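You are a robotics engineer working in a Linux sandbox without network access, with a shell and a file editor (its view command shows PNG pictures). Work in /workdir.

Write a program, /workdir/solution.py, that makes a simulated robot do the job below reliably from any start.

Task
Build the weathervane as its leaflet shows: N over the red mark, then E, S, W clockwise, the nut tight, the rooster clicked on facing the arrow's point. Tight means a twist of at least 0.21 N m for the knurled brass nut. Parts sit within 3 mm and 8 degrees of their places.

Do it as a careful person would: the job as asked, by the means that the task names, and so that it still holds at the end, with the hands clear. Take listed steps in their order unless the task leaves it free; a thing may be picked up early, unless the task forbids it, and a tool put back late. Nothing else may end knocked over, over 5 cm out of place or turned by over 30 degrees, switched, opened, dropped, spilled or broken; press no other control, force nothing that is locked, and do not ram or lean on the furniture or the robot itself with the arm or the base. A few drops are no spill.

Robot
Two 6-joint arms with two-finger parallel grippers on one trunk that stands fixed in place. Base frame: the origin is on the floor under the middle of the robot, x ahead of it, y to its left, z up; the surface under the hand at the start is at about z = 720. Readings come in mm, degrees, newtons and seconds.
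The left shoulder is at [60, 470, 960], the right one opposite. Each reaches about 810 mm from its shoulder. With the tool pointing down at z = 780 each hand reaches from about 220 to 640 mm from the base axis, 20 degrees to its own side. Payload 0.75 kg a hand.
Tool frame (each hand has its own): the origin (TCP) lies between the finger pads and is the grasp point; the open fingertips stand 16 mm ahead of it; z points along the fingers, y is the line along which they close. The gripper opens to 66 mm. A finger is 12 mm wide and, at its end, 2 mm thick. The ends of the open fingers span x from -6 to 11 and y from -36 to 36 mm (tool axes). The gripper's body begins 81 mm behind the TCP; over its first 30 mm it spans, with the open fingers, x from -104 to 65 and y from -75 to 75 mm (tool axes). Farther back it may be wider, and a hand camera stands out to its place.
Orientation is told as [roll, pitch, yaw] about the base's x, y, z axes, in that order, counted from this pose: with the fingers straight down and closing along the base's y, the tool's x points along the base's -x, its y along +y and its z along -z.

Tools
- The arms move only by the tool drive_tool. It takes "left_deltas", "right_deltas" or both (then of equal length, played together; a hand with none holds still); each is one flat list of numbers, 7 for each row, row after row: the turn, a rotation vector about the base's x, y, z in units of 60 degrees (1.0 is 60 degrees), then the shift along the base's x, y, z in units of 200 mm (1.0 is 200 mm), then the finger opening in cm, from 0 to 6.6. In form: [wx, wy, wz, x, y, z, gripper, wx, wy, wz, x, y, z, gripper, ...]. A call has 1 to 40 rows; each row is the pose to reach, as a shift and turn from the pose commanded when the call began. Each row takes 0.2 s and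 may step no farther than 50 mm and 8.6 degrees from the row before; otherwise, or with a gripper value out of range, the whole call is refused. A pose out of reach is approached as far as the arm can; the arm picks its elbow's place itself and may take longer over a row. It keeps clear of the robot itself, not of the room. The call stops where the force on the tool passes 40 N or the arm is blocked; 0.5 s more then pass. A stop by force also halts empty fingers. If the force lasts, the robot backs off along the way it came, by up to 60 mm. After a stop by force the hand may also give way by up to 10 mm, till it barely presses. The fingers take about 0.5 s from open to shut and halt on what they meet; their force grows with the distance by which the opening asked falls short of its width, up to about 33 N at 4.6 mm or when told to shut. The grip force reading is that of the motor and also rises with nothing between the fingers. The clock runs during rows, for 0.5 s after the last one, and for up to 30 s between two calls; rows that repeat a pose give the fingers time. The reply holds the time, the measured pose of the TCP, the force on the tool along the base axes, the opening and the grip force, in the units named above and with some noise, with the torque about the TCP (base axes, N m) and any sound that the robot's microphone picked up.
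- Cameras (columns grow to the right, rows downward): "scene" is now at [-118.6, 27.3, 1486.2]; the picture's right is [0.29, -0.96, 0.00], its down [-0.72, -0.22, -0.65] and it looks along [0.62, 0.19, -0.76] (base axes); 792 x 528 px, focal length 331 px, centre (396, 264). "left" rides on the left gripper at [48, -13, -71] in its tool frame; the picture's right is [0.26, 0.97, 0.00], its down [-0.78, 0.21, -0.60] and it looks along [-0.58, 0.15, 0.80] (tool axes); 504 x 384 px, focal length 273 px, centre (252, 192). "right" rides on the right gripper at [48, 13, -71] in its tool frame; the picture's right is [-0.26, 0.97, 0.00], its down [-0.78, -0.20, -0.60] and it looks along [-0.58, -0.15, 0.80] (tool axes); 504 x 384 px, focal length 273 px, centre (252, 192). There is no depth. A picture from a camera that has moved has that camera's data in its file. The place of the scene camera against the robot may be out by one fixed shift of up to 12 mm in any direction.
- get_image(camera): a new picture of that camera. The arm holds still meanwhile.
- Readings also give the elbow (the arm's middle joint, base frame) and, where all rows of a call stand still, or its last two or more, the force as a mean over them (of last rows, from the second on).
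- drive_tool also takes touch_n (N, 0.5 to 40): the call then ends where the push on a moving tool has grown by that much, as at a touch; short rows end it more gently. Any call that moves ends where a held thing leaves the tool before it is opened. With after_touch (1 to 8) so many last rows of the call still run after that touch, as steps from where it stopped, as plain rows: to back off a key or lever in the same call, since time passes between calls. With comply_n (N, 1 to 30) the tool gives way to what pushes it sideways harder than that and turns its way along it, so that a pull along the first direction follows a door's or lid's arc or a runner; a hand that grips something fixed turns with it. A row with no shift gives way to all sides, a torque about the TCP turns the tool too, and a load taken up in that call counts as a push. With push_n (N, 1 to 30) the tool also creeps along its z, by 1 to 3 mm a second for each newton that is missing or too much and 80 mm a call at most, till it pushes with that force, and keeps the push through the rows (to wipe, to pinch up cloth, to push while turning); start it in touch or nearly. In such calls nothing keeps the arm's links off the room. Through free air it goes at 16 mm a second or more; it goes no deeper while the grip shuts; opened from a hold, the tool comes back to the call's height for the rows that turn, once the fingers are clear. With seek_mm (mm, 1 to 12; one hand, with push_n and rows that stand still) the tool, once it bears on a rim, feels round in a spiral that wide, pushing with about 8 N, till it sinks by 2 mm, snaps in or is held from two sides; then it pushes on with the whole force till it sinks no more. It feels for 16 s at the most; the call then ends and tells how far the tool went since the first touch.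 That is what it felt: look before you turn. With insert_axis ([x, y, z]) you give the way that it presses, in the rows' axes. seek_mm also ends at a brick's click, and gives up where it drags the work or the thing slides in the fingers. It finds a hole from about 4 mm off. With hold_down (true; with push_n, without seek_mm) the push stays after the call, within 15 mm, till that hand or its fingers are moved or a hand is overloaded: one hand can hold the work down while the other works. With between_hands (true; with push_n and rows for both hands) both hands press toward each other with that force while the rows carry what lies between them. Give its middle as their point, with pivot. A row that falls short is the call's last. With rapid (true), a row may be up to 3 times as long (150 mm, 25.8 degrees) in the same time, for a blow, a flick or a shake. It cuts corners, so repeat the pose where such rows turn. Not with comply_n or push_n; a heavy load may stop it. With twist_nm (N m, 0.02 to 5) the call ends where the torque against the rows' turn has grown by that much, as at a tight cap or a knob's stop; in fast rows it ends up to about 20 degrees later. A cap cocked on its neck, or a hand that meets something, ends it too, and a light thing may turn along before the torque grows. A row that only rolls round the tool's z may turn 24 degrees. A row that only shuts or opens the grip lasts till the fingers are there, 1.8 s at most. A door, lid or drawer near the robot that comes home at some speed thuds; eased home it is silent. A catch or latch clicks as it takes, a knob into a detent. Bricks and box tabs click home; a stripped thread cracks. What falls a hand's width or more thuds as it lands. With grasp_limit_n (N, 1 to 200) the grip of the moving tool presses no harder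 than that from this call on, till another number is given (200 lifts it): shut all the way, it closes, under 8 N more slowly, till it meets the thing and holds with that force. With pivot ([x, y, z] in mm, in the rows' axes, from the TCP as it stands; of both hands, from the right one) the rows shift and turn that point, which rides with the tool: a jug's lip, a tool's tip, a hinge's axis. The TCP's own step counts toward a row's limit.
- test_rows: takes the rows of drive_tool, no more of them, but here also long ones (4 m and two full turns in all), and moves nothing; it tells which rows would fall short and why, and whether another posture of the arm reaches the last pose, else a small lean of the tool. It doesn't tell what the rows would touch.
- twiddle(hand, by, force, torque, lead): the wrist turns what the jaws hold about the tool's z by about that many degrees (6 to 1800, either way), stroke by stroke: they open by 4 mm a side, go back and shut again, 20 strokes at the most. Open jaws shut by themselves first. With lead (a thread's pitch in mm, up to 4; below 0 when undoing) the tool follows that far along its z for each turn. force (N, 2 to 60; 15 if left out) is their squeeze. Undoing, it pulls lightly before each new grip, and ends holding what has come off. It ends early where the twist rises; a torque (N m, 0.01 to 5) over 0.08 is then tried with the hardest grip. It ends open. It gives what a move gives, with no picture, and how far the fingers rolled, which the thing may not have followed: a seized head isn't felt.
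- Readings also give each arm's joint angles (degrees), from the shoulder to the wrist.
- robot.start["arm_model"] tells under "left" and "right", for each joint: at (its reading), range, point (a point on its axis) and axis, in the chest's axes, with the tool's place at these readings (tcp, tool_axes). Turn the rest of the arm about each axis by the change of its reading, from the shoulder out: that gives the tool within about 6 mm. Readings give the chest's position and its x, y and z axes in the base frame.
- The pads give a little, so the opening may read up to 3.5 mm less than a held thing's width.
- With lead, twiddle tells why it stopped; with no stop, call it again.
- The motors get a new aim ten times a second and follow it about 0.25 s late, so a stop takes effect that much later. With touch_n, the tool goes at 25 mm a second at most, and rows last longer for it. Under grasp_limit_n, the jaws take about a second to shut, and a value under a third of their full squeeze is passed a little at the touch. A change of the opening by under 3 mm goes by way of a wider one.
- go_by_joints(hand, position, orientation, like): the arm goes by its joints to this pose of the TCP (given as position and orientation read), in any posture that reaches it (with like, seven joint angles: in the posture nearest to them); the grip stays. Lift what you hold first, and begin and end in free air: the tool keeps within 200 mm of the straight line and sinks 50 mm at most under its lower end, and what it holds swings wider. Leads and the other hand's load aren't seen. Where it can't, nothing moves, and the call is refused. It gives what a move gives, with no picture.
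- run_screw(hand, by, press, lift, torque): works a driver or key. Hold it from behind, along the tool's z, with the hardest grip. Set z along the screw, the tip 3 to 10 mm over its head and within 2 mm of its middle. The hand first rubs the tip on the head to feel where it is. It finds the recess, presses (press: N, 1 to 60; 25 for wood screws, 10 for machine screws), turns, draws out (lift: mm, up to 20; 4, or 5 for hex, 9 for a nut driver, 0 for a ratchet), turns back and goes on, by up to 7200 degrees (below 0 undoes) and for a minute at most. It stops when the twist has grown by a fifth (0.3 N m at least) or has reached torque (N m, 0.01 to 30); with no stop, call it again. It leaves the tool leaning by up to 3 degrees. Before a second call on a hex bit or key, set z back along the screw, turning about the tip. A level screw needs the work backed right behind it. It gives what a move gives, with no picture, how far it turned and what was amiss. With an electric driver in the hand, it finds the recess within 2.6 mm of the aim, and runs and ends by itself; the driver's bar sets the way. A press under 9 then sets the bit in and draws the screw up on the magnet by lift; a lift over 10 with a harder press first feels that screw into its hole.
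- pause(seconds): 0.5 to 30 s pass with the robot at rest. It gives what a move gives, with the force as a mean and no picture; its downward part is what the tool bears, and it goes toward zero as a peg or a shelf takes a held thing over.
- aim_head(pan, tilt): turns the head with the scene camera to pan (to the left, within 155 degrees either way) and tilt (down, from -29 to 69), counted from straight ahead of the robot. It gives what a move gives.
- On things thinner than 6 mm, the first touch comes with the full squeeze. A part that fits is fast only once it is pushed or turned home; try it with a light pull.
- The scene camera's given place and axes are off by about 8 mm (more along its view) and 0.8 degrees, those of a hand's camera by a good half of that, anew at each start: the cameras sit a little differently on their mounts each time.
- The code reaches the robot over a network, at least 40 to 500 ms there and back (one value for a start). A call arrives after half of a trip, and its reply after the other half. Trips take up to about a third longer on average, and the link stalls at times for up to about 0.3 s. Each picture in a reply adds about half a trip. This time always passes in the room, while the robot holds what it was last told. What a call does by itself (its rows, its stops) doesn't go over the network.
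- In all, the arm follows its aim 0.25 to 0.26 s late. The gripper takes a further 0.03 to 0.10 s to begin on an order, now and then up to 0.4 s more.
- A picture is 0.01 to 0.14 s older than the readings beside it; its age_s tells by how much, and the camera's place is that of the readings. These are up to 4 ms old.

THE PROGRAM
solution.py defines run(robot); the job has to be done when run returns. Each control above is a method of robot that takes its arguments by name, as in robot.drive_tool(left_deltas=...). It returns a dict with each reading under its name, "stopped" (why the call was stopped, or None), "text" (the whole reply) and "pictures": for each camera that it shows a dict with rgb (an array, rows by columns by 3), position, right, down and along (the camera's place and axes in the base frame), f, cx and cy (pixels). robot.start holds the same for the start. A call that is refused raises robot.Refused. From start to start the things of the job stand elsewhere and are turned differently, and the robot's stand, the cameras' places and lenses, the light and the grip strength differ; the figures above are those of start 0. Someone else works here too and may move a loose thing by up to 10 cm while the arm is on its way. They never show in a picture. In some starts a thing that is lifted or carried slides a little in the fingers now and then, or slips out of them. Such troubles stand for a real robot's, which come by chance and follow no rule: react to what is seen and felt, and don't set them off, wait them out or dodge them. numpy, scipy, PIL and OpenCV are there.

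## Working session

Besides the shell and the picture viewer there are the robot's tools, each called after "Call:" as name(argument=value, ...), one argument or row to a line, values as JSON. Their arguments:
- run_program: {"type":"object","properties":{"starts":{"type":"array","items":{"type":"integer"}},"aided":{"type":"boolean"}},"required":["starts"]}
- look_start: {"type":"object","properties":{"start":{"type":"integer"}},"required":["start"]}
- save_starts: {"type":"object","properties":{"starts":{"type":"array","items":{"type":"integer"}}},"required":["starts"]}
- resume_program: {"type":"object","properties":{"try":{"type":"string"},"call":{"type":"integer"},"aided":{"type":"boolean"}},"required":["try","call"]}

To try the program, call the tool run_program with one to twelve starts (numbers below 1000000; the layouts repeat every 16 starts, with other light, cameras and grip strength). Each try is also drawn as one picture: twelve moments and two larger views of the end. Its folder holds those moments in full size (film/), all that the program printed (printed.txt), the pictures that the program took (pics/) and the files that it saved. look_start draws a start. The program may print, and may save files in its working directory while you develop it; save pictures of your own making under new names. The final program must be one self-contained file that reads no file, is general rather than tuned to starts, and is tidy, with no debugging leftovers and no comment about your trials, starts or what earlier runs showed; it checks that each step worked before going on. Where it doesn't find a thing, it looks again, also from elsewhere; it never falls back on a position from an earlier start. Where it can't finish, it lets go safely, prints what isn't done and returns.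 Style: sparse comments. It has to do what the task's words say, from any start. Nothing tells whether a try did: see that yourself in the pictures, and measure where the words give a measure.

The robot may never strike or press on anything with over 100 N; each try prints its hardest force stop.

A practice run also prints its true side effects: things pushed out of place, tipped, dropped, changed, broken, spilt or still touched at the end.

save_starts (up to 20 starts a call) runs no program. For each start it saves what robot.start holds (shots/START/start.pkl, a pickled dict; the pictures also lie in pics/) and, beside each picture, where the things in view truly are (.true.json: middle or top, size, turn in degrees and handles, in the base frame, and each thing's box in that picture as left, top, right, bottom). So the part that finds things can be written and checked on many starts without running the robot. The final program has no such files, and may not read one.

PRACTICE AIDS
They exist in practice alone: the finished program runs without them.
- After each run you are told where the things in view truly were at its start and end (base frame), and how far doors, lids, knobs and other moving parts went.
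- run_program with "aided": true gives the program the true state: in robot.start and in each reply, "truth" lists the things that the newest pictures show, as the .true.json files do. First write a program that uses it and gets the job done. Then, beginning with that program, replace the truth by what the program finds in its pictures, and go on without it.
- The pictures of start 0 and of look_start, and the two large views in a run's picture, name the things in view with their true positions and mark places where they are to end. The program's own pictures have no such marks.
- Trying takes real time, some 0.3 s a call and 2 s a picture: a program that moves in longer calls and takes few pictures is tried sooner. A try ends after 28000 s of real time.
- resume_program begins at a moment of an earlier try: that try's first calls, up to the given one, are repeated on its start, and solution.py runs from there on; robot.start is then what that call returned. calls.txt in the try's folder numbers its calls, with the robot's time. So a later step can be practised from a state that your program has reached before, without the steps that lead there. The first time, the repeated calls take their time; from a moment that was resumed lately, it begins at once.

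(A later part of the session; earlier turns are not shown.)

```bash
cd /workdir/dev; cat p9_job.py; cat m.py; cat harness.py
```

```text
# ---------------------------------------------------------------- the job

# twists as read, with about 0.07 N m of the wrist's friction in them
TIGHT, FIRM = 0.3, 0.34
STROKE, PITCH = 140.0, 1.0
JOLT, WANDER, SWING = spread(0.7, 0.7, 1.0, 1.0), spread(4, 0, 0, 7), spread(0.7, 0.3, 2.5, 12)
UNDER = np.array([(0, 0, 3), (0, 0, 0), (0, 0, -5), (0, 0, -12)])


class Builder:
    def __init__(self, robot):
        self.rig = Rig(robot)
        self.parts, self.finder = self.rig.parts, Finder(self.rig)
        self.base = self.parts["base"]
        self.tight = self.clicked = self.unsure = False
        self.tightenings = self.pointings = 0

    def host(self, name):
        return self.parts["cross" if name in LETTERS else "arrow" if name == "rooster" else "base"]

    def confirm(self, arm, part):
        """Looks at a part and its neighbours, and gives up those that don't stand where they should."""
        view, middle = self.rig.snap(arm), part.pose()[:3, 3]
        fit = self.rig.fit(arm.camera, view, part, doubt=spread(5, 2, 3, 6))
        gone = [part] if fit and fit.score < SURE and fit.trace.share > 0.25 else []
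        for other in [self.parts[name] for name in ORDER]:
            if other is not part and not other.built and np.linalg.norm(other.pose()[:3, 3] - middle) < 150:
                fit = self.rig.fit(arm.camera, view, other, 0.55, 0.8)
                gone += [other] if fit and fit.score < 0.22 else []
        for other in gone:
            other.lose()
        if gone:
            raise Trouble("the %s isn't where it was" % gone[0].name)

    def take(self, part, plan):
        rig, arm = self.rig, plan.arm

        def tool(back):
            return backed(part.pose() @ plan.grip, back)

        part.tried.append((arm, tool(0)))
        rig.park(rig.other(arm))
        arm.asked = plan.opening
        rig.travel(arm, arm.solve(tool(45)))
        self.confirm(arm, part)
        arm.slide(tool(14))
        arm.settle(tool(14), PAD, 1.2, 2.5, 3)
        arm.slide(tool(0), step=5)
        arm.settle(tool(0), PAD, 0.8, 0.9, 4)
        if apart(arm.tool.pose(), tool(0))[0] < 5.5:
            if part.name in LETTERS and lean(part.pose()) > 70:
                arm.slide(raised(tool(0), -2.5), step=1, free=False)
            arm.grip(0)
        if not -5 < arm.opening - plan.width < 2.5 or arm.opening < 1:
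            self.back_off(arm, plan.opening)
            part.loosen(spread(3, 1, 3, 5))
            raise Trouble("the fingers didn't get the %s" % part.name)
        part.attach(arm.tool)
        part.loosen(spread(1, 0.7, 2, 3))
        arm.held, arm.gripped, arm.plan = part, arm.opening, plan

    def back_off(self, arm, opening):
        arm.grip(opening)
        tool = arm.tool.pose()
        if not arm.slide(backed(tool, 45), step=12):
            arm.slide(raised(tool, 30), step=12)

    def let_go(self, plan, parent):
        arm, part = plan.arm, plan.arm.held
        arm.relax()
        part.attach(parent)
        arm.held = None
        part.loosen(spread(0.8, 1.5, 1.2, 3))
        self.back_off(arm, plan.opening)

    def shove(self, part, goal):
        """Slides or turns a part without lifting it, with a new grip wherever the arm runs out of room."""
        for _ in range(4):
            scene = self.rig.scene()
            distance, angle = apart(scene[part.name], goal)[0], abs(wrap(heading(goal) - heading(scene[part.name])))
            if distance < 12 and angle < (7 if part is self.base else 4):
                return
            if part is self.base and not can_haul(scene["base"], goal):
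                raise Trouble("the base didn't follow the hand")
            plans = (shoving(self.rig, part.name, scene, pose) for pose in blend(scene[part.name], goal, 4)[::-1])
            plan = next(filter(None, plans), None)
            if plan is None:
                raise Trouble("no grip to move the %s with" % part.name)
            arm, aim, parent = plan.arm, plan.goal, part.parent
            self.take(part, plan)
            before, ease = part.pose(), 8 if part is self.base else 0
            for _ in range(4):
                arm.slide(*(raised(pose, ease) @ inv(part.local) for pose in haul(before, aim)), step=12, free=False)
                miss, turn = (plan.goal - part.pose())[:2, 3], wrap(heading(plan.goal) - heading(part.pose()))
                if np.hypot(*miss) < 5 and abs(turn) < 2:
                    break
                before, aim = aim, shift(*0.8 * miss, 0) @ aim @ rz(0.8 * turn)
            slipped = abs(arm.opening - arm.gripped) > 1
            self.let_go(plan, parent)
            if slipped:
                raise Trouble("the %s turned in the fingers" % part.name)
            if part is self.base:
                self.finder.stand_on_board(part)
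                self.finder.glance()
            else:
                self.confirm(arm, part)

    def watch(self, worker, part, host, target, way):
        """Brings the other hand's camera to look across the direction that is known least."""
        pose, covariance = self.rig.belief.predict(host, part)
        doubt = (host.pose() @ pose)[:3, :2] @ np.linalg.eigh(covariance[:2, :2])[1][:, 1]
        observer = self.rig.other(worker)
        there = self.rig.face(observer, target + UNDER, (170, 220, 280, 350), lambda s: 4 * (s @ doubt) ** 2 + 3 * s[:, 2] ** 2,
                              but=[host, part], others=[None, *way])
        return [observer, worker] if there else [worker]

    def play(self, part):
        """How a held part may have slid between the pads or turned about them."""
        pads = adjoint(inv(part.local) @ shift(*PAD))
        return pads @ np.diag(np.array([4, 0.5, 5, 2 * DEG, 9 * DEG, 2 * DEG]) ** 2) @ pads.T

    def compare(self, arms, part, host):
        """Measures the part against its host from each hand: the best scores of both, and the correction."""
        rig, best = self.rig, {part: 0, host: 0}
        views, before = [rig.snap(arm) for arm in arms], inv(host.pose()) @ part.pose()
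        doubt = self.play(part) if any(arm.held is part for arm in rig.arms) else spread(2, 5, 4, 6)
        for arm, view in zip(arms, views):
            rig.fit_vane(arm.camera, view, doubt=WANDER)
        for arm, view in zip(arms, views):
            fits = [(host, rig.fit(arm.camera, view, host, 0.48, doubt=SWING if host.name == "arrow" else None)),
                    (part, rig.fit(arm.camera, view, part, doubt=doubt))]
            if host is self.base:
                fits.append((host, rig.fit(arm.camera, view, host, 0.48, shape=ROD)))
            for thing, fit in fits:
                best[thing] = max(best[thing], fit.score if fit else 0)
        return best[part], best[host], np.linalg.norm((inv(host.pose()) @ part.pose() - before)[:2, 3])

    def line_up(self, arm, watchers, host, goal):
        """Holds the part at the goal (in the host's frame), looking and correcting until both agree."""
        part = arm.held
        for k in range(5):
            part.loosen(0.1 * JOLT)
            *scores, change = self.compare(watchers, part, host)
            seen = scores[0] > 0.45, scores[1] > 0.5
            if k and all(seen) and change < 0.8:
                return
            part.loosen(0 if seen[0] else spread(3, 3, 5, 5))
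            (self.base if host.name == "cross" else host).loosen(0 if seen[1] else spread(3, 0, 0, 5))
            if all(seen):
                arm.slide(host.pose() @ raised(goal, 2) @ inv(part.local), step=5)
                arm.settle(host.pose() @ goal @ inv(part.local), part.local[:3, 3], 0.7, 4, 3)
        if not all(seen):
            raise Trouble("the %s can't be lined up" % part.name)

    def check_grip(self, plan, turns=(0,)):
        """Makes sure that the hand can bring the part to its goal, or to a turn of it, the way it now holds it."""
        arm, part = plan.arm, plan.arm.held
        distance, angle = apart(inv(part.local), plan.grip)
        rise = gates(part.name)[0] + 12 - (NUT_LOOSE - STACK["nut"]) * (part.name == "nut")
        if distance > 4 or angle > 6 or np.isnan(arm.solve(raised(plan.goal, rise) @ inv(part.local))).any():
            plan.goal = adapted(self.rig, plan, rise, turns)
            if plan.goal is None:
                raise Trouble("the %s has shifted too far in the fingers" % part.name)

    def thread(self, arm, host, goal, heights):
        """Lowers the held part through each gate to the goal; tells whether it came to bear there."""
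        part = arm.held

        def at(height):
            return host.pose() @ raised(goal, height) @ inv(part.local)

        def over():
            return (inv(host.pose()) @ part.pose() - goal)[2, 3]

        for gate in heights:
            if over() > gate - 3:
                arm.slide(at(gate + 4), step=4, free=False)
                arm.settle(at(gate + 3.5), part.local[:3, 3], 0.4, 3, 3)
                arm.slide(at(gate - 7), step=2, free=False)
            if over() > gate - 3:
                arm.press(4, seek_mm=3)
                self.base.loosen(spread(1.5, 0, 0, 1.5))
            if over() > gate - 3:
                return False
        for depth in (3, 7):
            arm.slide(at(-depth), step=6 if over() > 15 else 2, free=False)
            if over() < 1.5 and part.name not in LETTERS:
                return True
        return abs(over()) < 4.5

    def insert(self, plan, host, heights):
        """Carries the held part over its seat, threads it on and lets go; tells whether it shows there."""
        rig, arm, part = self.rig, plan.arm, plan.arm.held
        goal = inv(host.pose()) @ plan.goal

        def at(height):
            return host.pose() @ raised(goal, height) @ inv(part.local)

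        hovers = arm.solve([at(heights[0] + room) for room in (20, 16, 12)])
        rig.travel(arm, hovers[np.isfinite(hovers[:, 0]).argmax()])
        part.loosen(JOLT)
        self.compare([arm], part, host)
        way = [q for q in arm.solve([at(h) for h in np.linspace(0, heights[0], 3)]) if q[0] > LOW[0]]
        watchers = self.watch(arm, part, host, apply(plan.goal, (0, 0, heights[0])), way)
        for _ in range(3):
            self.line_up(arm, watchers, host, raised(goal, heights[0] + 8))
            if host.name != "board":
                self.check_grip(plan)
            rig.heard = ""
            if self.thread(arm, host, goal, heights) and (part.name != "rooster" or self.click(arm)):
                self.let_go(plan, host)
                part.put(host, goal, spread(0.7, 0.6, 3, 6) if part.name == "arrow" else spread(0.5, 0.5, 1, 3))
                return self.compare(watchers, part, host)[0] > 0.36
            arm.slide(raised(arm.tool.pose(), (at(heights[0] + 12) - arm.tool.pose())[2, 3]), step=4)
            part.loosen(4 * JOLT)
            host.loosen(spread(1, 0.1, 0.1, 2))
        raise Trouble("the %s doesn't go on" % part.name)

    def click(self, arm):
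        for force in (6, 12, 18):
            if not self.rig.heard:
                arm.press(force)
        self.clicked = bool(self.rig.heard)
        return self.clicked

    def set_down(self, plan):
        arm, part = plan.arm, plan.arm.held
        if part.name in LETTERS and lean(plan.goal) < 25:
            self.insert(plan, self.parts["board"], [TAB])
            return
        self.rig.travel(arm, arm.solve(raised(plan.goal, 30) @ inv(part.local)))
        part.loosen(JOLT)
        self.compare([arm], part, self.parts["board"])
        arm.slide(raised(plan.goal, 8) @ inv(part.local), step=5)
        arm.settle(raised(plan.goal, 6) @ inv(part.local), part.local[:3, 3], 2, 3, 2)
        arm.slide(raised(plan.goal, -3) @ inv(part.local), step=2, free=False)
        self.let_go(plan, self.parts["board"])
        self.confirm(arm, part)

    def lift(self, part, plan):
        """Takes a part and raises it clear of whatever it stands on or in."""
        x, y, z = (inv(self.base.pose()) @ part.pose())[:3, 3]
        self.take(part, plan)
        plan.arm.slide(raised(plan.arm.tool.pose(), max(30, ROD_TOP + 20 - z) if np.hypot(x, y) < 10 else 30), step=6)
        self.rig.fit(plan.arm.camera, self.rig.snap(plan.arm), part, doubt=self.play(part))

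    def relay(self, name, site):
        """Sets a part where it is easier to take; tells whether there was a way."""
        plan = staging(self.rig, name, self.rig.scene(), site)
        if plan:
            self.lift(self.parts[name], plan)
            self.set_down(plan)
        return bool(plan)

    def access(self, name):
        """A plan to mount a part, for which it or its neighbour may first have to be set elsewhere."""
        for k in range(4):
            plan = mounting(self.rig, name, self.rig.scene())
            if plan and (k or plan.cost < 12 or name in LETTERS):
                return plan
            if not (self.relay(name, self.base.pose()) or plan):
                other = obstacle(self.rig, name, self.rig.scene())
                if not (other and self.relay(other, self.base.pose())):
                    break
        raise Trouble("no grip brings the %s to its place" % name)

    def offset(self, name):
        """How far a part is from its seat: sideways and up (mm), and in its turn (degrees)."""
        scene = self.rig.scene()
        goals = alike(name, seat(name, scene))
        x, y, z = (inv(goals[0]) @ scene[name])[:3, 3]
        free = name == "arrow" or SYMMETRY.get(name) is ROUND
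        return np.hypot(x, y), z, lean(scene[name]) if free else min(apart(goal, scene[name])[1] for goal in goals)

    def seated(self, name):
        """A part that is in at all slides home by its weight, so only a plain miss counts."""
        aside, over, turn = self.offset(name)
        most = 7 if name in LETTERS else 4.5 + (NUT_LOOSE - STACK["nut"]) * (name == "nut")
        return aside < 7 and -7 < over < most and turn < 15 and (self.clicked or name != "rooster")

    def mount(self, name):
        part, host = self.parts[name], self.host(name)
        if not self.seated(name):
            plan = self.access(name)
            rest = (NUT_LOOSE - STACK["nut"]) * (name == "nut")
            plan.goal = raised(plan.goal, rest)
            self.lift(part, plan)
            self.check_grip(plan, range(0, 360, 5) if name == "arrow" else SYMMETRY.get(name, (0,)))
            if not self.insert(plan, host, [gate - rest for gate in gates(name)]) or not self.seated(name):
                part.lose()
                raise Trouble("the %s doesn't sit right" % name)
        if name in ("nut", "arrow", "rooster"):
            part.attach(host)
        else:
            goal = min(alike(name, seat(name, self.rig.scene())), key=lambda goal: apart(goal, part.pose())[1])
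            part.put(host, inv(host.pose()) @ goal, spread(0.5, 0.2, 0.3, 1.5))
        part.built = True

    def mount_letter(self):
        names = [name for name in LETTERS if not self.parts[name].built]
        self.mount(easiest_letter(self.rig, names, self.rig.scene())[1])
< truncated lines 304-387 >
...arm, self.rig.scene())
            if plan:
                self.set_down(plan)
        finally:
            if arm.held:
                if not (part is self.base or part.built):
                    self.lower(arm)
                self.let_go(arm.plan, self.host(part.name) if part.built else None)

    def lower(self, arm):
        """The last resort: lowers the held part over a free spot, whichever way up it is."""
        part, scene = arm.held, self.rig.scene()
        poses, costs = free_poses("cupola" if part.shape.radius < 50 else "roof", without(scene, part.name), scene["base"])
        corners = apply(part.pose(), part.shape.corners)
        tools = np.repeat(arm.tool.pose()[None], len(poses), 0)
        tools[:, :3, 3] += poses[:, :3, 3] - (*corners[:, :2].mean(0), corners[:, 2].min())
        costs = costs + awkward(arm, tools)
        if costs.min(initial=np.inf) < np.inf:
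            with suppress(Trouble):
                self.rig.travel(arm, arm.solve(raised(tools[costs.argmin()], 30)))
                arm.slide(tools[costs.argmin()], step=4)

    def clear_hands(self):
        """Empties the hands and draws them back, upward first, as things may not be where they were."""
        for arm in self.rig.arms:
            with suppress(Trouble):
                if arm.held:
                    self.unload(arm)
                elif arm.asked == 0:
                    self.back_off(arm, arm.opening + 13)
        self.rig.searching = True
        for arm in self.rig.arms:
            try:
                self.rig.park(arm)
            except Trouble:
                self.rig.searching = False
                with suppress(Trouble):
                    self.back_off(arm, min(OPEN, arm.opening + 10))
                    self.rig.park(arm)

    def attempt(self, step, tries=5):
        """Does a step; after any trouble, empties the hands, looks over everything and tries again."""
        for k in range(tries):
            try:
                if self.unsure or self.finder.missing():
                    self.clear_hands()
                    self.finder.take_stock()
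                    self.unsure = False
                return step()
            except Trouble as trouble:
                self.unsure = True
                print("Setback:", trouble)
                if k == tries - 1:
                    raise

    def review(self):
        """Looks at the finished vane from both sides, and takes back what doesn't sit right."""
        finder = self.finder
        for arm, (height, bearing) in product(self.rig.arms, ((230, -30), (170, 30))):
            finder.visit(arm, apply(self.base.pose(), (0, 0, height)), bearing, 30, 240)
        finder.relocate()
        self.parts["arrow"].loosen(0.2 * SWING)
        for name in ["cross", *LETTERS, "arrow", "rooster"]:
            finder.refine(self.parts[name], 0.5)
        finder.refresh()
        for name in ["rooster", "arrow", *LETTERS]:
            if finder.absent(self.parts[name], 0.33):
                self.parts[name].lose()
        finder.shots = []

    def remaining(self):
        """What is still to do, in its order: words for it, and the step (None where there is no more to try)."""
        steps = [("the %s isn't on" % name, partial(self.mount, name)) for name in STACK if not self.parts[name].built]
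        steps += [("the nut isn't known to be tight", self.tighten if self.tightenings < 2 else None)] * (not self.tight)
        steps += [("the %s isn't in its slot" % name, self.mount_letter) for name in LETTERS if not self.parts[name].built]
        if not self.parts["arrow"].built:
            steps += [("the arrow isn't on", partial(self.mount, "arrow"))]
        elif abs(wrap(heading(self.parts["arrow"].pose()) - heading(self.base.pose()))) > 5.5:
            steps += [("the arrow doesn't point west", self.point_arrow if self.pointings < 4 else None)]
        return steps + [("the rooster isn't on", partial(self.mount, "rooster"))] * (not self.parts["rooster"].built)

    def pending(self):
        return [step for _, step in self.remaining() if step]

    def next_step(self):
        for step in self.pending()[:1]:
            step()

    def steps(self):
        yield self.finder.survey
        yield self.prepare_if_possible
        for _ in range(3):
            for _ in range(25):
                if self.pending():
                    yield partial(self.attempt, self.next_step)
            yield partial(self.attempt, self.review)
            if not self.pending():
                break

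    def prepare_if_possible(self):
        with suppress(Trouble):
            self.attempt(self.prepare, tries=4)


def run(robot):
    rec=Rec(robot); instrument(rec); b=None
    try:
        if RESUME: rec.start=_pickle.load(open(RESUME,'rb'))['start']
        b=Builder(rec); rec.rig=b.rig; k=first=0
        if RESUME: k=first=restore_job(rec,b,RESUME)
        for j,step in enumerate(b.steps()):
            if j>=min(first,2) and k<=LAST:
                step(); k+=1; mark_job(rec,b,k)
    except Cap: print('CAP')
    except Trouble as t: print('Gave up:',t)
    except Exception: _tb.print_exc(limit=-4,file=__import__('sys').stdout); rec.say(_tb.format_exc())
    finally:
        rec.t0=rec.t0; globals()['CAP']=1e9
        try: b.clear_hands()
        except Exception: rec.say(_tb.format_exc())
        rec.save(); print(rec.n,'calls',[a for a,_ in b.remaining()])


# ---- development only
import pickle as _pickle, time as _time, traceback as _tb
np.set_printoptions(precision=1, suppress=True, linewidth=200)
NAMES={'weathervane base':'base','louvred cupola':'cupola','copper roof':'roof','large copper ball':'large ball','compass cross':'cross','small copper ball':'small ball','north letter':'N','east letter':'E','south letter':'S','west letter':'W','vane arrow':'arrow','knurled brass nut':'nut','painted rooster':'rooster','grey parts board':'board'}
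def tpose(t):
    k=NAMES[t['name']]; z=t['foot_top_z'][0] if t['tilt']<2 else t['centre'][2]-t['size'][2]/2
    return shift(*t['centre'][:2],z)@rz(t['yaw'])@shift(6.5*(k=='rooster'),0,0)
CAP=1e9
class Cap(BaseException): pass
class Rec:
    def __init__(s, robot):
        s.robot=robot; s.start=robot.start; s.Refused=robot.Refused; s.log=[('start',{},robot.start)]; s.truth={}; s.seen={}; s.n=0; s.np=0; s.t0=_time.time(); s.t=0; s.see(robot.start)
    def see(s,r):
        s.t=r.get('t',s.t)
        for t in r.get('truth') or []:
            if t['name'] in NAMES:
                k=NAMES[t['name']]; o=s.truth.get(k); s.truth[k]=t
                if o and getattr(s,'rig',0) and not any(a.held and (s.rig.parts[k] is a.held or s.rig.parts[k].rides(a.held)) for a in s.rig.arms) and s.rig.parts[k].known:
                    d=np.linalg.norm(np.subtract(o['centre'],t['centre'])); e=np.linalg.norm(apply(s.rig.parts[k].pose(),SHAPES[k].middle)-t['centre'])
                    if d>6 and e>18: s.say('MOVED',tr(s,k),'from',o['centre'])
    def __getattr__(s,name):
        f=getattr(s.robot,name)
        def g(**kw):
            if s.t>CAP: raise Cap()
            r=f(**kw); s.n+=1; s.see(r); s.last=r
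            c=dict(r)
            if r.get('pictures'):
                s.np+=1; c['pictures']={k:{**p,'rgb':cv2.imencode('.png',p['rgb'])[1]} for k,p in r['pictures'].items()}
            s.log.append((name,kw,c))
            if r.get('stopped') or 'heard' in r.get('text',''): s.say('!!',name,[l[:110] for l in r['text'].split('\n') if not l.startswith(('left','right','chest','head ','t:'))])
            return r
        return g
    def save(s): _pickle.dump(s.log,open('log.pkl','wb'))
    def say(s,*a,loud=False):
        line='[%d %.0fs %.0fr] '%(s.n,s.t,_time.time()-s.t0)+' '.join(map(str,a))
        with open('trace.txt','a') as f: f.write(line+'\n')
        if loud: print(line,flush=True)
def tr(rec,k):
    t=rec.truth[k]; return '%s true %s yaw %s tilt %s z %s'%(k,t['centre'],t['yaw'],t['tilt'],t['foot_top_z'])
def ps(T): return '(%.1f %.1f %.1f y%.1f l%.1f)'%(*T[:3,3],heading(T),lean(T))
def sc(fits): return ' '.join('%s:%.2f'%(p.name[:5],f.score) for p,f in fits.items() if f)
def mark(rec,rig,label,extra=None):
    N=rig.belief.nodes; ix=lambda n:None if n is None else N.index(n)
    S=dict(n=rec.n,start=rec.start,P=rig.belief.covariance,nodes=[(ix(n.parent),n.local) for n in N],truth=rec.truth,extra=extra,
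        parts={k:{a:v for a,v in vars(p).items() if a not in('belief','parent','local','slot','shape','tried')} for k,p in rig.parts.items()},
        arms=[dict(offsets=a.joints.offsets,q=a.q,held=a.held and a.held.name,v={k:getattr(a,k) for k in('mount','gripped','asked','opening','way','bias','band','aim','wanted','reply','overlap','difference')}) for a in rig.arms])
    _pickle.dump(S,open('ck_%s.pkl'%label,'wb')); rec.say('== mark',label) if not label.isdigit() else None
def restore(rec,path,rig=None):
    S=_pickle.load(open(path,'rb')); rec.start=S['start']; rec.n=S['n']; rec.truth=S['truth']; rig=rig or Rig(rec); N=rig.belief.nodes
    rig.belief.covariance=S['P']
    for n,(p,l) in zip(N,S['nodes']): n.parent=None if p is None else N[p]; n.local=l
    for k,v in S['parts'].items(): vars(rig.parts[k]).update(v)
    for a,d in zip(rig.arms,S['arms']):
        a.joints.offsets=d['offsets']; a.joints.read(d['q']); a.held=d['held'] and rig.parts[d['held']]; vars(a).update(d['v'])
    rig.extra=S['extra']
    return rig
def d6(T): return untwist(T)*[1,1,1,57.3,57.3,57.3]
def mark_job(rec,b,k): mark(rec,b.rig,str(k),dict(k=k,head=b.finder.head,searching=b.rig.searching,b={a:getattr(b,a) for a in('tight','clicked','unsure','tightenings','pointings')})); rec.say('== step',k,'cpu %.0f'%_time.process_time())
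def restore_job(rec,b,path):
    restore(rec,path,b.rig); vars(b).update(b.rig.extra.get('b') or dict(tight=b.rig.extra['tight'])); b.finder.head=b.rig.extra['head']; b.rig.searching=b.rig.extra.get('searching',False); return b.rig.extra['k']
def ds(p): return 'NONE' if not p else '%s%d w%.0f x%.0f(%.1f)'%(p.arm.side[0].upper(),round(180-lean(p.grip)),p.width,apply(p.grip,PAD)[0],p.cost)
def trel(rec,k,host='base'):
    if k not in rec.truth or host not in rec.truth: return '-'
    T=inv(tpose(rec.truth[host]))@tpose(rec.truth[k]); return 'T(%.0f %.0f %.0f y%.0f l%d)'%(*T[:3,3],heading(T),rec.truth[k]['tilt'])
def instrument(rec):
    fits=[]
    def wrap_(cls,name,after,before=None):
        f=getattr(cls,name)
        def g(self,*a,**k):
            x=before and before(self,*a,**k); r=f(self,*a,**k); after(self,r,x,*a,**k); return r
        setattr(cls,name,g)
    def scores():
        t=' '.join(fits); fits.clear(); return t
    def on_fit(self,r,x,cam,view,part,*a,**k):
        fits.append('%s.%s:%s'%('LR'[cam is self.arms[1].camera],'rod' if k.get('shape') is ROD else 'van' if len(a)>3 else part.name[:3],'-' if r is None else int(100*r.score))); del fits[:-14]
    wrap_(Rig,'fit',on_fit)
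    rel=lambda p,h:ps(inv(h.pose())@p.pose())
    wrap_(Builder,'take',lambda s,r,x,part,plan:rec.say('took',part.name,ds(plan),'open',plan.arm.opening,scores(),'err',d6(inv(plan.grip)@inv(part.local))[:3]),lambda s,*a:fits.clear())
    wrap_(Builder,'lift',lambda s,r,x,part,plan:rec.say(' lifted',scores(),'in hand',d6(plan.grip@part.local),plan.arm.opening))
    wrap_(Builder,'compare',lambda s,r,x,arms,part,host:rec.say('  see',x,scores(),rel(part,host),trel(rec,part.name,host.name)),lambda s,arms,part,host:rel(part,host))
    wrap_(Builder,'thread',lambda s,r,x,arm,host,goal,h:rec.say(' thread',r,d6(inv(host.pose()@goal)@arm.held.pose()),arm.reply[arm.side+'_force'],trel(rec,arm.held.name,host.name)))
    wrap_(Builder,'set_down',lambda s,r,x,plan:rec.say(' set down',scores(),ps(x.pose()),tr(rec,x.name)),lambda s,plan:plan.arm.held)
    wrap_(Builder,'shove',lambda s,r,x,part,goal:rec.say('shoved',scores(),ps(part.pose()),'goal',ps(goal),tr(rec,part.name),))
    wrap_(Builder,'mount',lambda s,r,x,name:rec.say('mounted',name,np.array(s.offset(name)),trel(rec,name)))
    wrap_(Builder,'stroke',lambda s,r,x,arm:rec.say(' stroke %.0f %.2f'%r,arm.q,arm.opening,arm.reply[arm.side+'_moment'],s.tight,trel(rec,'nut'),tr(rec,'base')))
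    wrap_(Arm,'press',lambda s,r,x,*a,**k:rec.say('  pressed',a,k,'moved',(s.tool.pose()-x)[:3,3]),lambda s,*a,**k:s.tool.pose())
    def err(f,k):
        if k not in rec.truth: return '-'
        T=f.base.pose()@inv(tpose(rec.truth['base']))@tpose(rec.truth[k]); P=f.parts[k].pose(); c=f.base.pose()@inv(tpose(rec.truth['base']))@np.r_[rec.truth[k]['centre'],1]
        return 'err %s yaw %.0f lean %.0f/%d'%((apply(P,SHAPES[k].middle)-c[:3]).round(0),0 if SYMMETRY.get(k) is ROUND else wrap(heading(P)-heading(T),(SYMMETRY.get(k) or (0,360))[1]),lean(P),rec.truth[k]['tilt'])
    wrap_(Finder,'candidates',lambda s,r,x,part,sp,tum:rec.say('  cands',part.name,'tumbled'*tum,len(s.shots),[(int(100*v),*(inv(s.board.pose())@P)[:3,3].round().astype(int).tolist(),int(lean(P))) for v,P in sorted(r,key=lambda f:-f[0])[:3]]))
    wrap_(Finder,'accept',lambda s,r,x,part,pose:rec.say(' found',part.name,scores(),err(s,part.name)),lambda *a:fits.clear())
    wrap_(Finder,'find_letters',lambda s,r,x:rec.say(' letters',[(k,s.parts[k].known and err(s,k)) for k in LETTERS]))
    wrap_(Finder,'find_mark',lambda s,r,x:rec.say(' board',len(s.shots),err(s,'board'),ps(s.base.pose()),tr(rec,'base')))
    wrap_(Finder,'follow_base',lambda s,r,x:rec.say(' base',ps(x),ps(s.base.pose()),tr(rec,'base')),lambda s:s.base.pose())
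    wrap_(Finder,'judge',lambda s,r,x,part,pose,shots=None:(shots or part.known) and fits.append('%s:%d/%d'%(part.name[:3],100*r[0],r[1])))
    wrap_(Finder,'read_letters',lambda s,r,x,shots:rec.say('  read',' '.join(t.split('/')[0] for t in scores().split())),lambda *a:fits.clear())
    wrap_(Finder,'find',lambda *a:0,lambda s,part,n:part.lost and rec.say(' seek',part.name,scores(),tr(rec,part.name)))
    wrap_(Finder,'relocate',lambda s,r,x:rec.say(' reloc',len(s.shots),scores(),err(s,'board')),lambda s:fits.clear())
    wrap_(Finder,'take_stock',lambda s,r,x:rec.say(' stocked',scores()))
    wrap_(Builder,'review',lambda s,r,x:rec.say('review',[(k,np.array(s.offset(k)),trel(rec,k)) for k in ORDER if s.parts[k].known],[a for a,_ in s.remaining()]))
    wrap_(Builder,'clear_hands',lambda *a:0,lambda s:rec.say('TROUBLE',repr(__import__('sys').exc_info()[1]),scores(),[a.held and a.held.name for a in s.rig.arms]))
    f0=Trouble.__init__
    Trouble.__init__=lambda s,m:(f0(s,m),rec.say('RAISE',m,' '.join(fits)))[0]
    wrap_(Arm,'follow',lambda s,r,x,path,free=True,hold=1,**k:hold==3 and rec.say('   wring %.1f %.1f'%(path[-1][5],s.q[5]),s.reply[s.side+'_moment']))
def true_pose(rec,k):
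    t=rec.truth[k]; T=tpose(t)
    if t['tilt']>=2 and k!='board':
        B=tpose(rec.truth['board']); p=(inv(B)@T)[:2,3]; over=np.abs(p)-(270,140); n=np.zeros(3); i=over.argmax(); n[i]=np.sign(p[i]); n=B[:3,:3]@n
        R=rot(np.cross(UP,n)*t['tilt']*DEG)@T[:3,:3]; T=frame(np.array(t['centre'])-R@SHAPES[k].middle,R)
    return T
```

```bash
cd /workdir/dev; sed -n 300,392p p9_job.py
```

```text
    def mount_letter(self):
        names = [name for name in LETTERS if not self.parts[name].built]
        self.mount(easiest_letter(self.rig, names, self.rig.scene())[1])

    def tighten(self):
        """Turns the nut down in strokes of the wrist, with the tool upright over the rod."""
        rig, base, nut = self.rig, self.base, self.parts["nut"]
        height = np.clip((inv(base.pose()) @ nut.pose())[2, 3], STACK["nut"], NUT_LOOSE)

        def posture(arm, over):
            q = arm.solve([over_nut(base.pose(), height + over, turn) for turn in ROUND])
            return np.r_[q[np.nan_to_num(np.abs(q[:, 5] + STROKE), nan=999).argmin(), :5], -STROKE]

        def look(arms):
            nut.put(base, shift(0, 0, height), spread(0.3, 0.7, 0.3, 15))
            base.loosen(spread(1, 0, 0, 1.5))
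            self.compare(arms, nut, base)

        arm = min(rig.arms, key=lambda arm: strain(posture(arm, 22)))
        rig.park(rig.other(arm))
        arm.asked = 42
        rig.travel(arm, posture(arm, 22))
        look([arm])
        watchers = self.watch(arm, nut, base, apply(nut.pose(), (0, 0, 7)), [posture(arm, 0)])
        arm.slide(arm.frames(posture(arm, 12))[6], step=5)
        twists = []
        for _ in range(20):
            look(watchers)
            if np.abs(posture(arm, 0) - arm.q).max() > 4:
                arm.swing([posture(arm, 2)])
            tool = arm.frames(posture(arm, 0))[6]
            arm.settle(tool, (0, 0, PAD[2]), 0.5, 1.2, 5)
            if apart(arm.tool.pose(), tool)[0] < 4:
                arm.grip(0)
            if not 22.5 < arm.opening < 30:
                self.back_off(arm, 42)
                raise Trouble("the fingers didn't get the nut")
            turned, twist = self.stroke(arm)
            arm.relax()
            arm.grip(42)
            height = max(STACK["nut"], height - turned / 360 * PITCH)
            twists += [twist] if twist > 0.2 else []
            if twist > FIRM or len(twists) == 3:
                break
            arm.swing([np.r_[arm.q[:5], -STROKE]])
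        arm.slide(raised(arm.tool.pose(), 22))
        look(watchers)
        self.tight = max(twists, default=0) > TIGHT and self.offset("nut")[1] < 3.5
        self.tightenings += 1
        nut.put(base, place("nut") if self.tight else shift(0, 0, height), spread(0.3, 0.7, 0.3, 15))
        if not self.tight:
            raise Trouble("the nut isn't tight")

    def stroke(self, arm):
        """One turn of the wrist; where the twist rises, it goes on in small steps. Gives the turn and the twist read."""
        start, readings, twist = arm.q[5], [0.0], 0.0
        for _ in range(3):
            arm.follow([np.r_[arm.q[:5], roll] for roll in [*np.arange(arm.q[5] + 7, STROKE, 7), STROKE]], free=False, twist_nm=0.2)
            if "force" not in arm.stopped:
                break
        if "torque" in arm.stopped:
            posture = arm.q
            for roll in np.arange(posture[5] + 4, min(posture[5] + 35, HIGH[5]), 2.5):
                arm.follow([np.r_[posture[:5], roll]], free=False, hold=3)
                readings.append(arm.reply[arm.side + "_moment"][2])
                twist = max(twist, np.mean(readings[-2:]))
                if twist > FIRM + 0.02:
                    break
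        return arm.q[5] - start, twist

    def prepare(self):
        """Slides the base to where the arms can work on it, after moving what would be in the way."""
        site, relays = choose_site(self.rig, self.rig.scene())
        for name in relays:
            if not self.relay(name, site) and in_the_way(self.rig.scene(), site, name):
                raise Trouble("the %s stays in the base's way" % name)
        self.shove(self.base, site)

    def point_arrow(self):
        self.pointings += 1
        self.shove(self.parts["arrow"], seat("arrow", self.rig.scene()))

    def unload(self, arm):
        """Puts down whatever the hand holds; what is only being shoved is let go."""
        part = arm.held
        try:
            plan = None if part is self.base or part.built else putting_down(self.rig, arm, self.rig.scene())
            if plan:
                self.set_down(plan)
        finally:
            if arm.held:
                if not (part is self.base or part.built):
```

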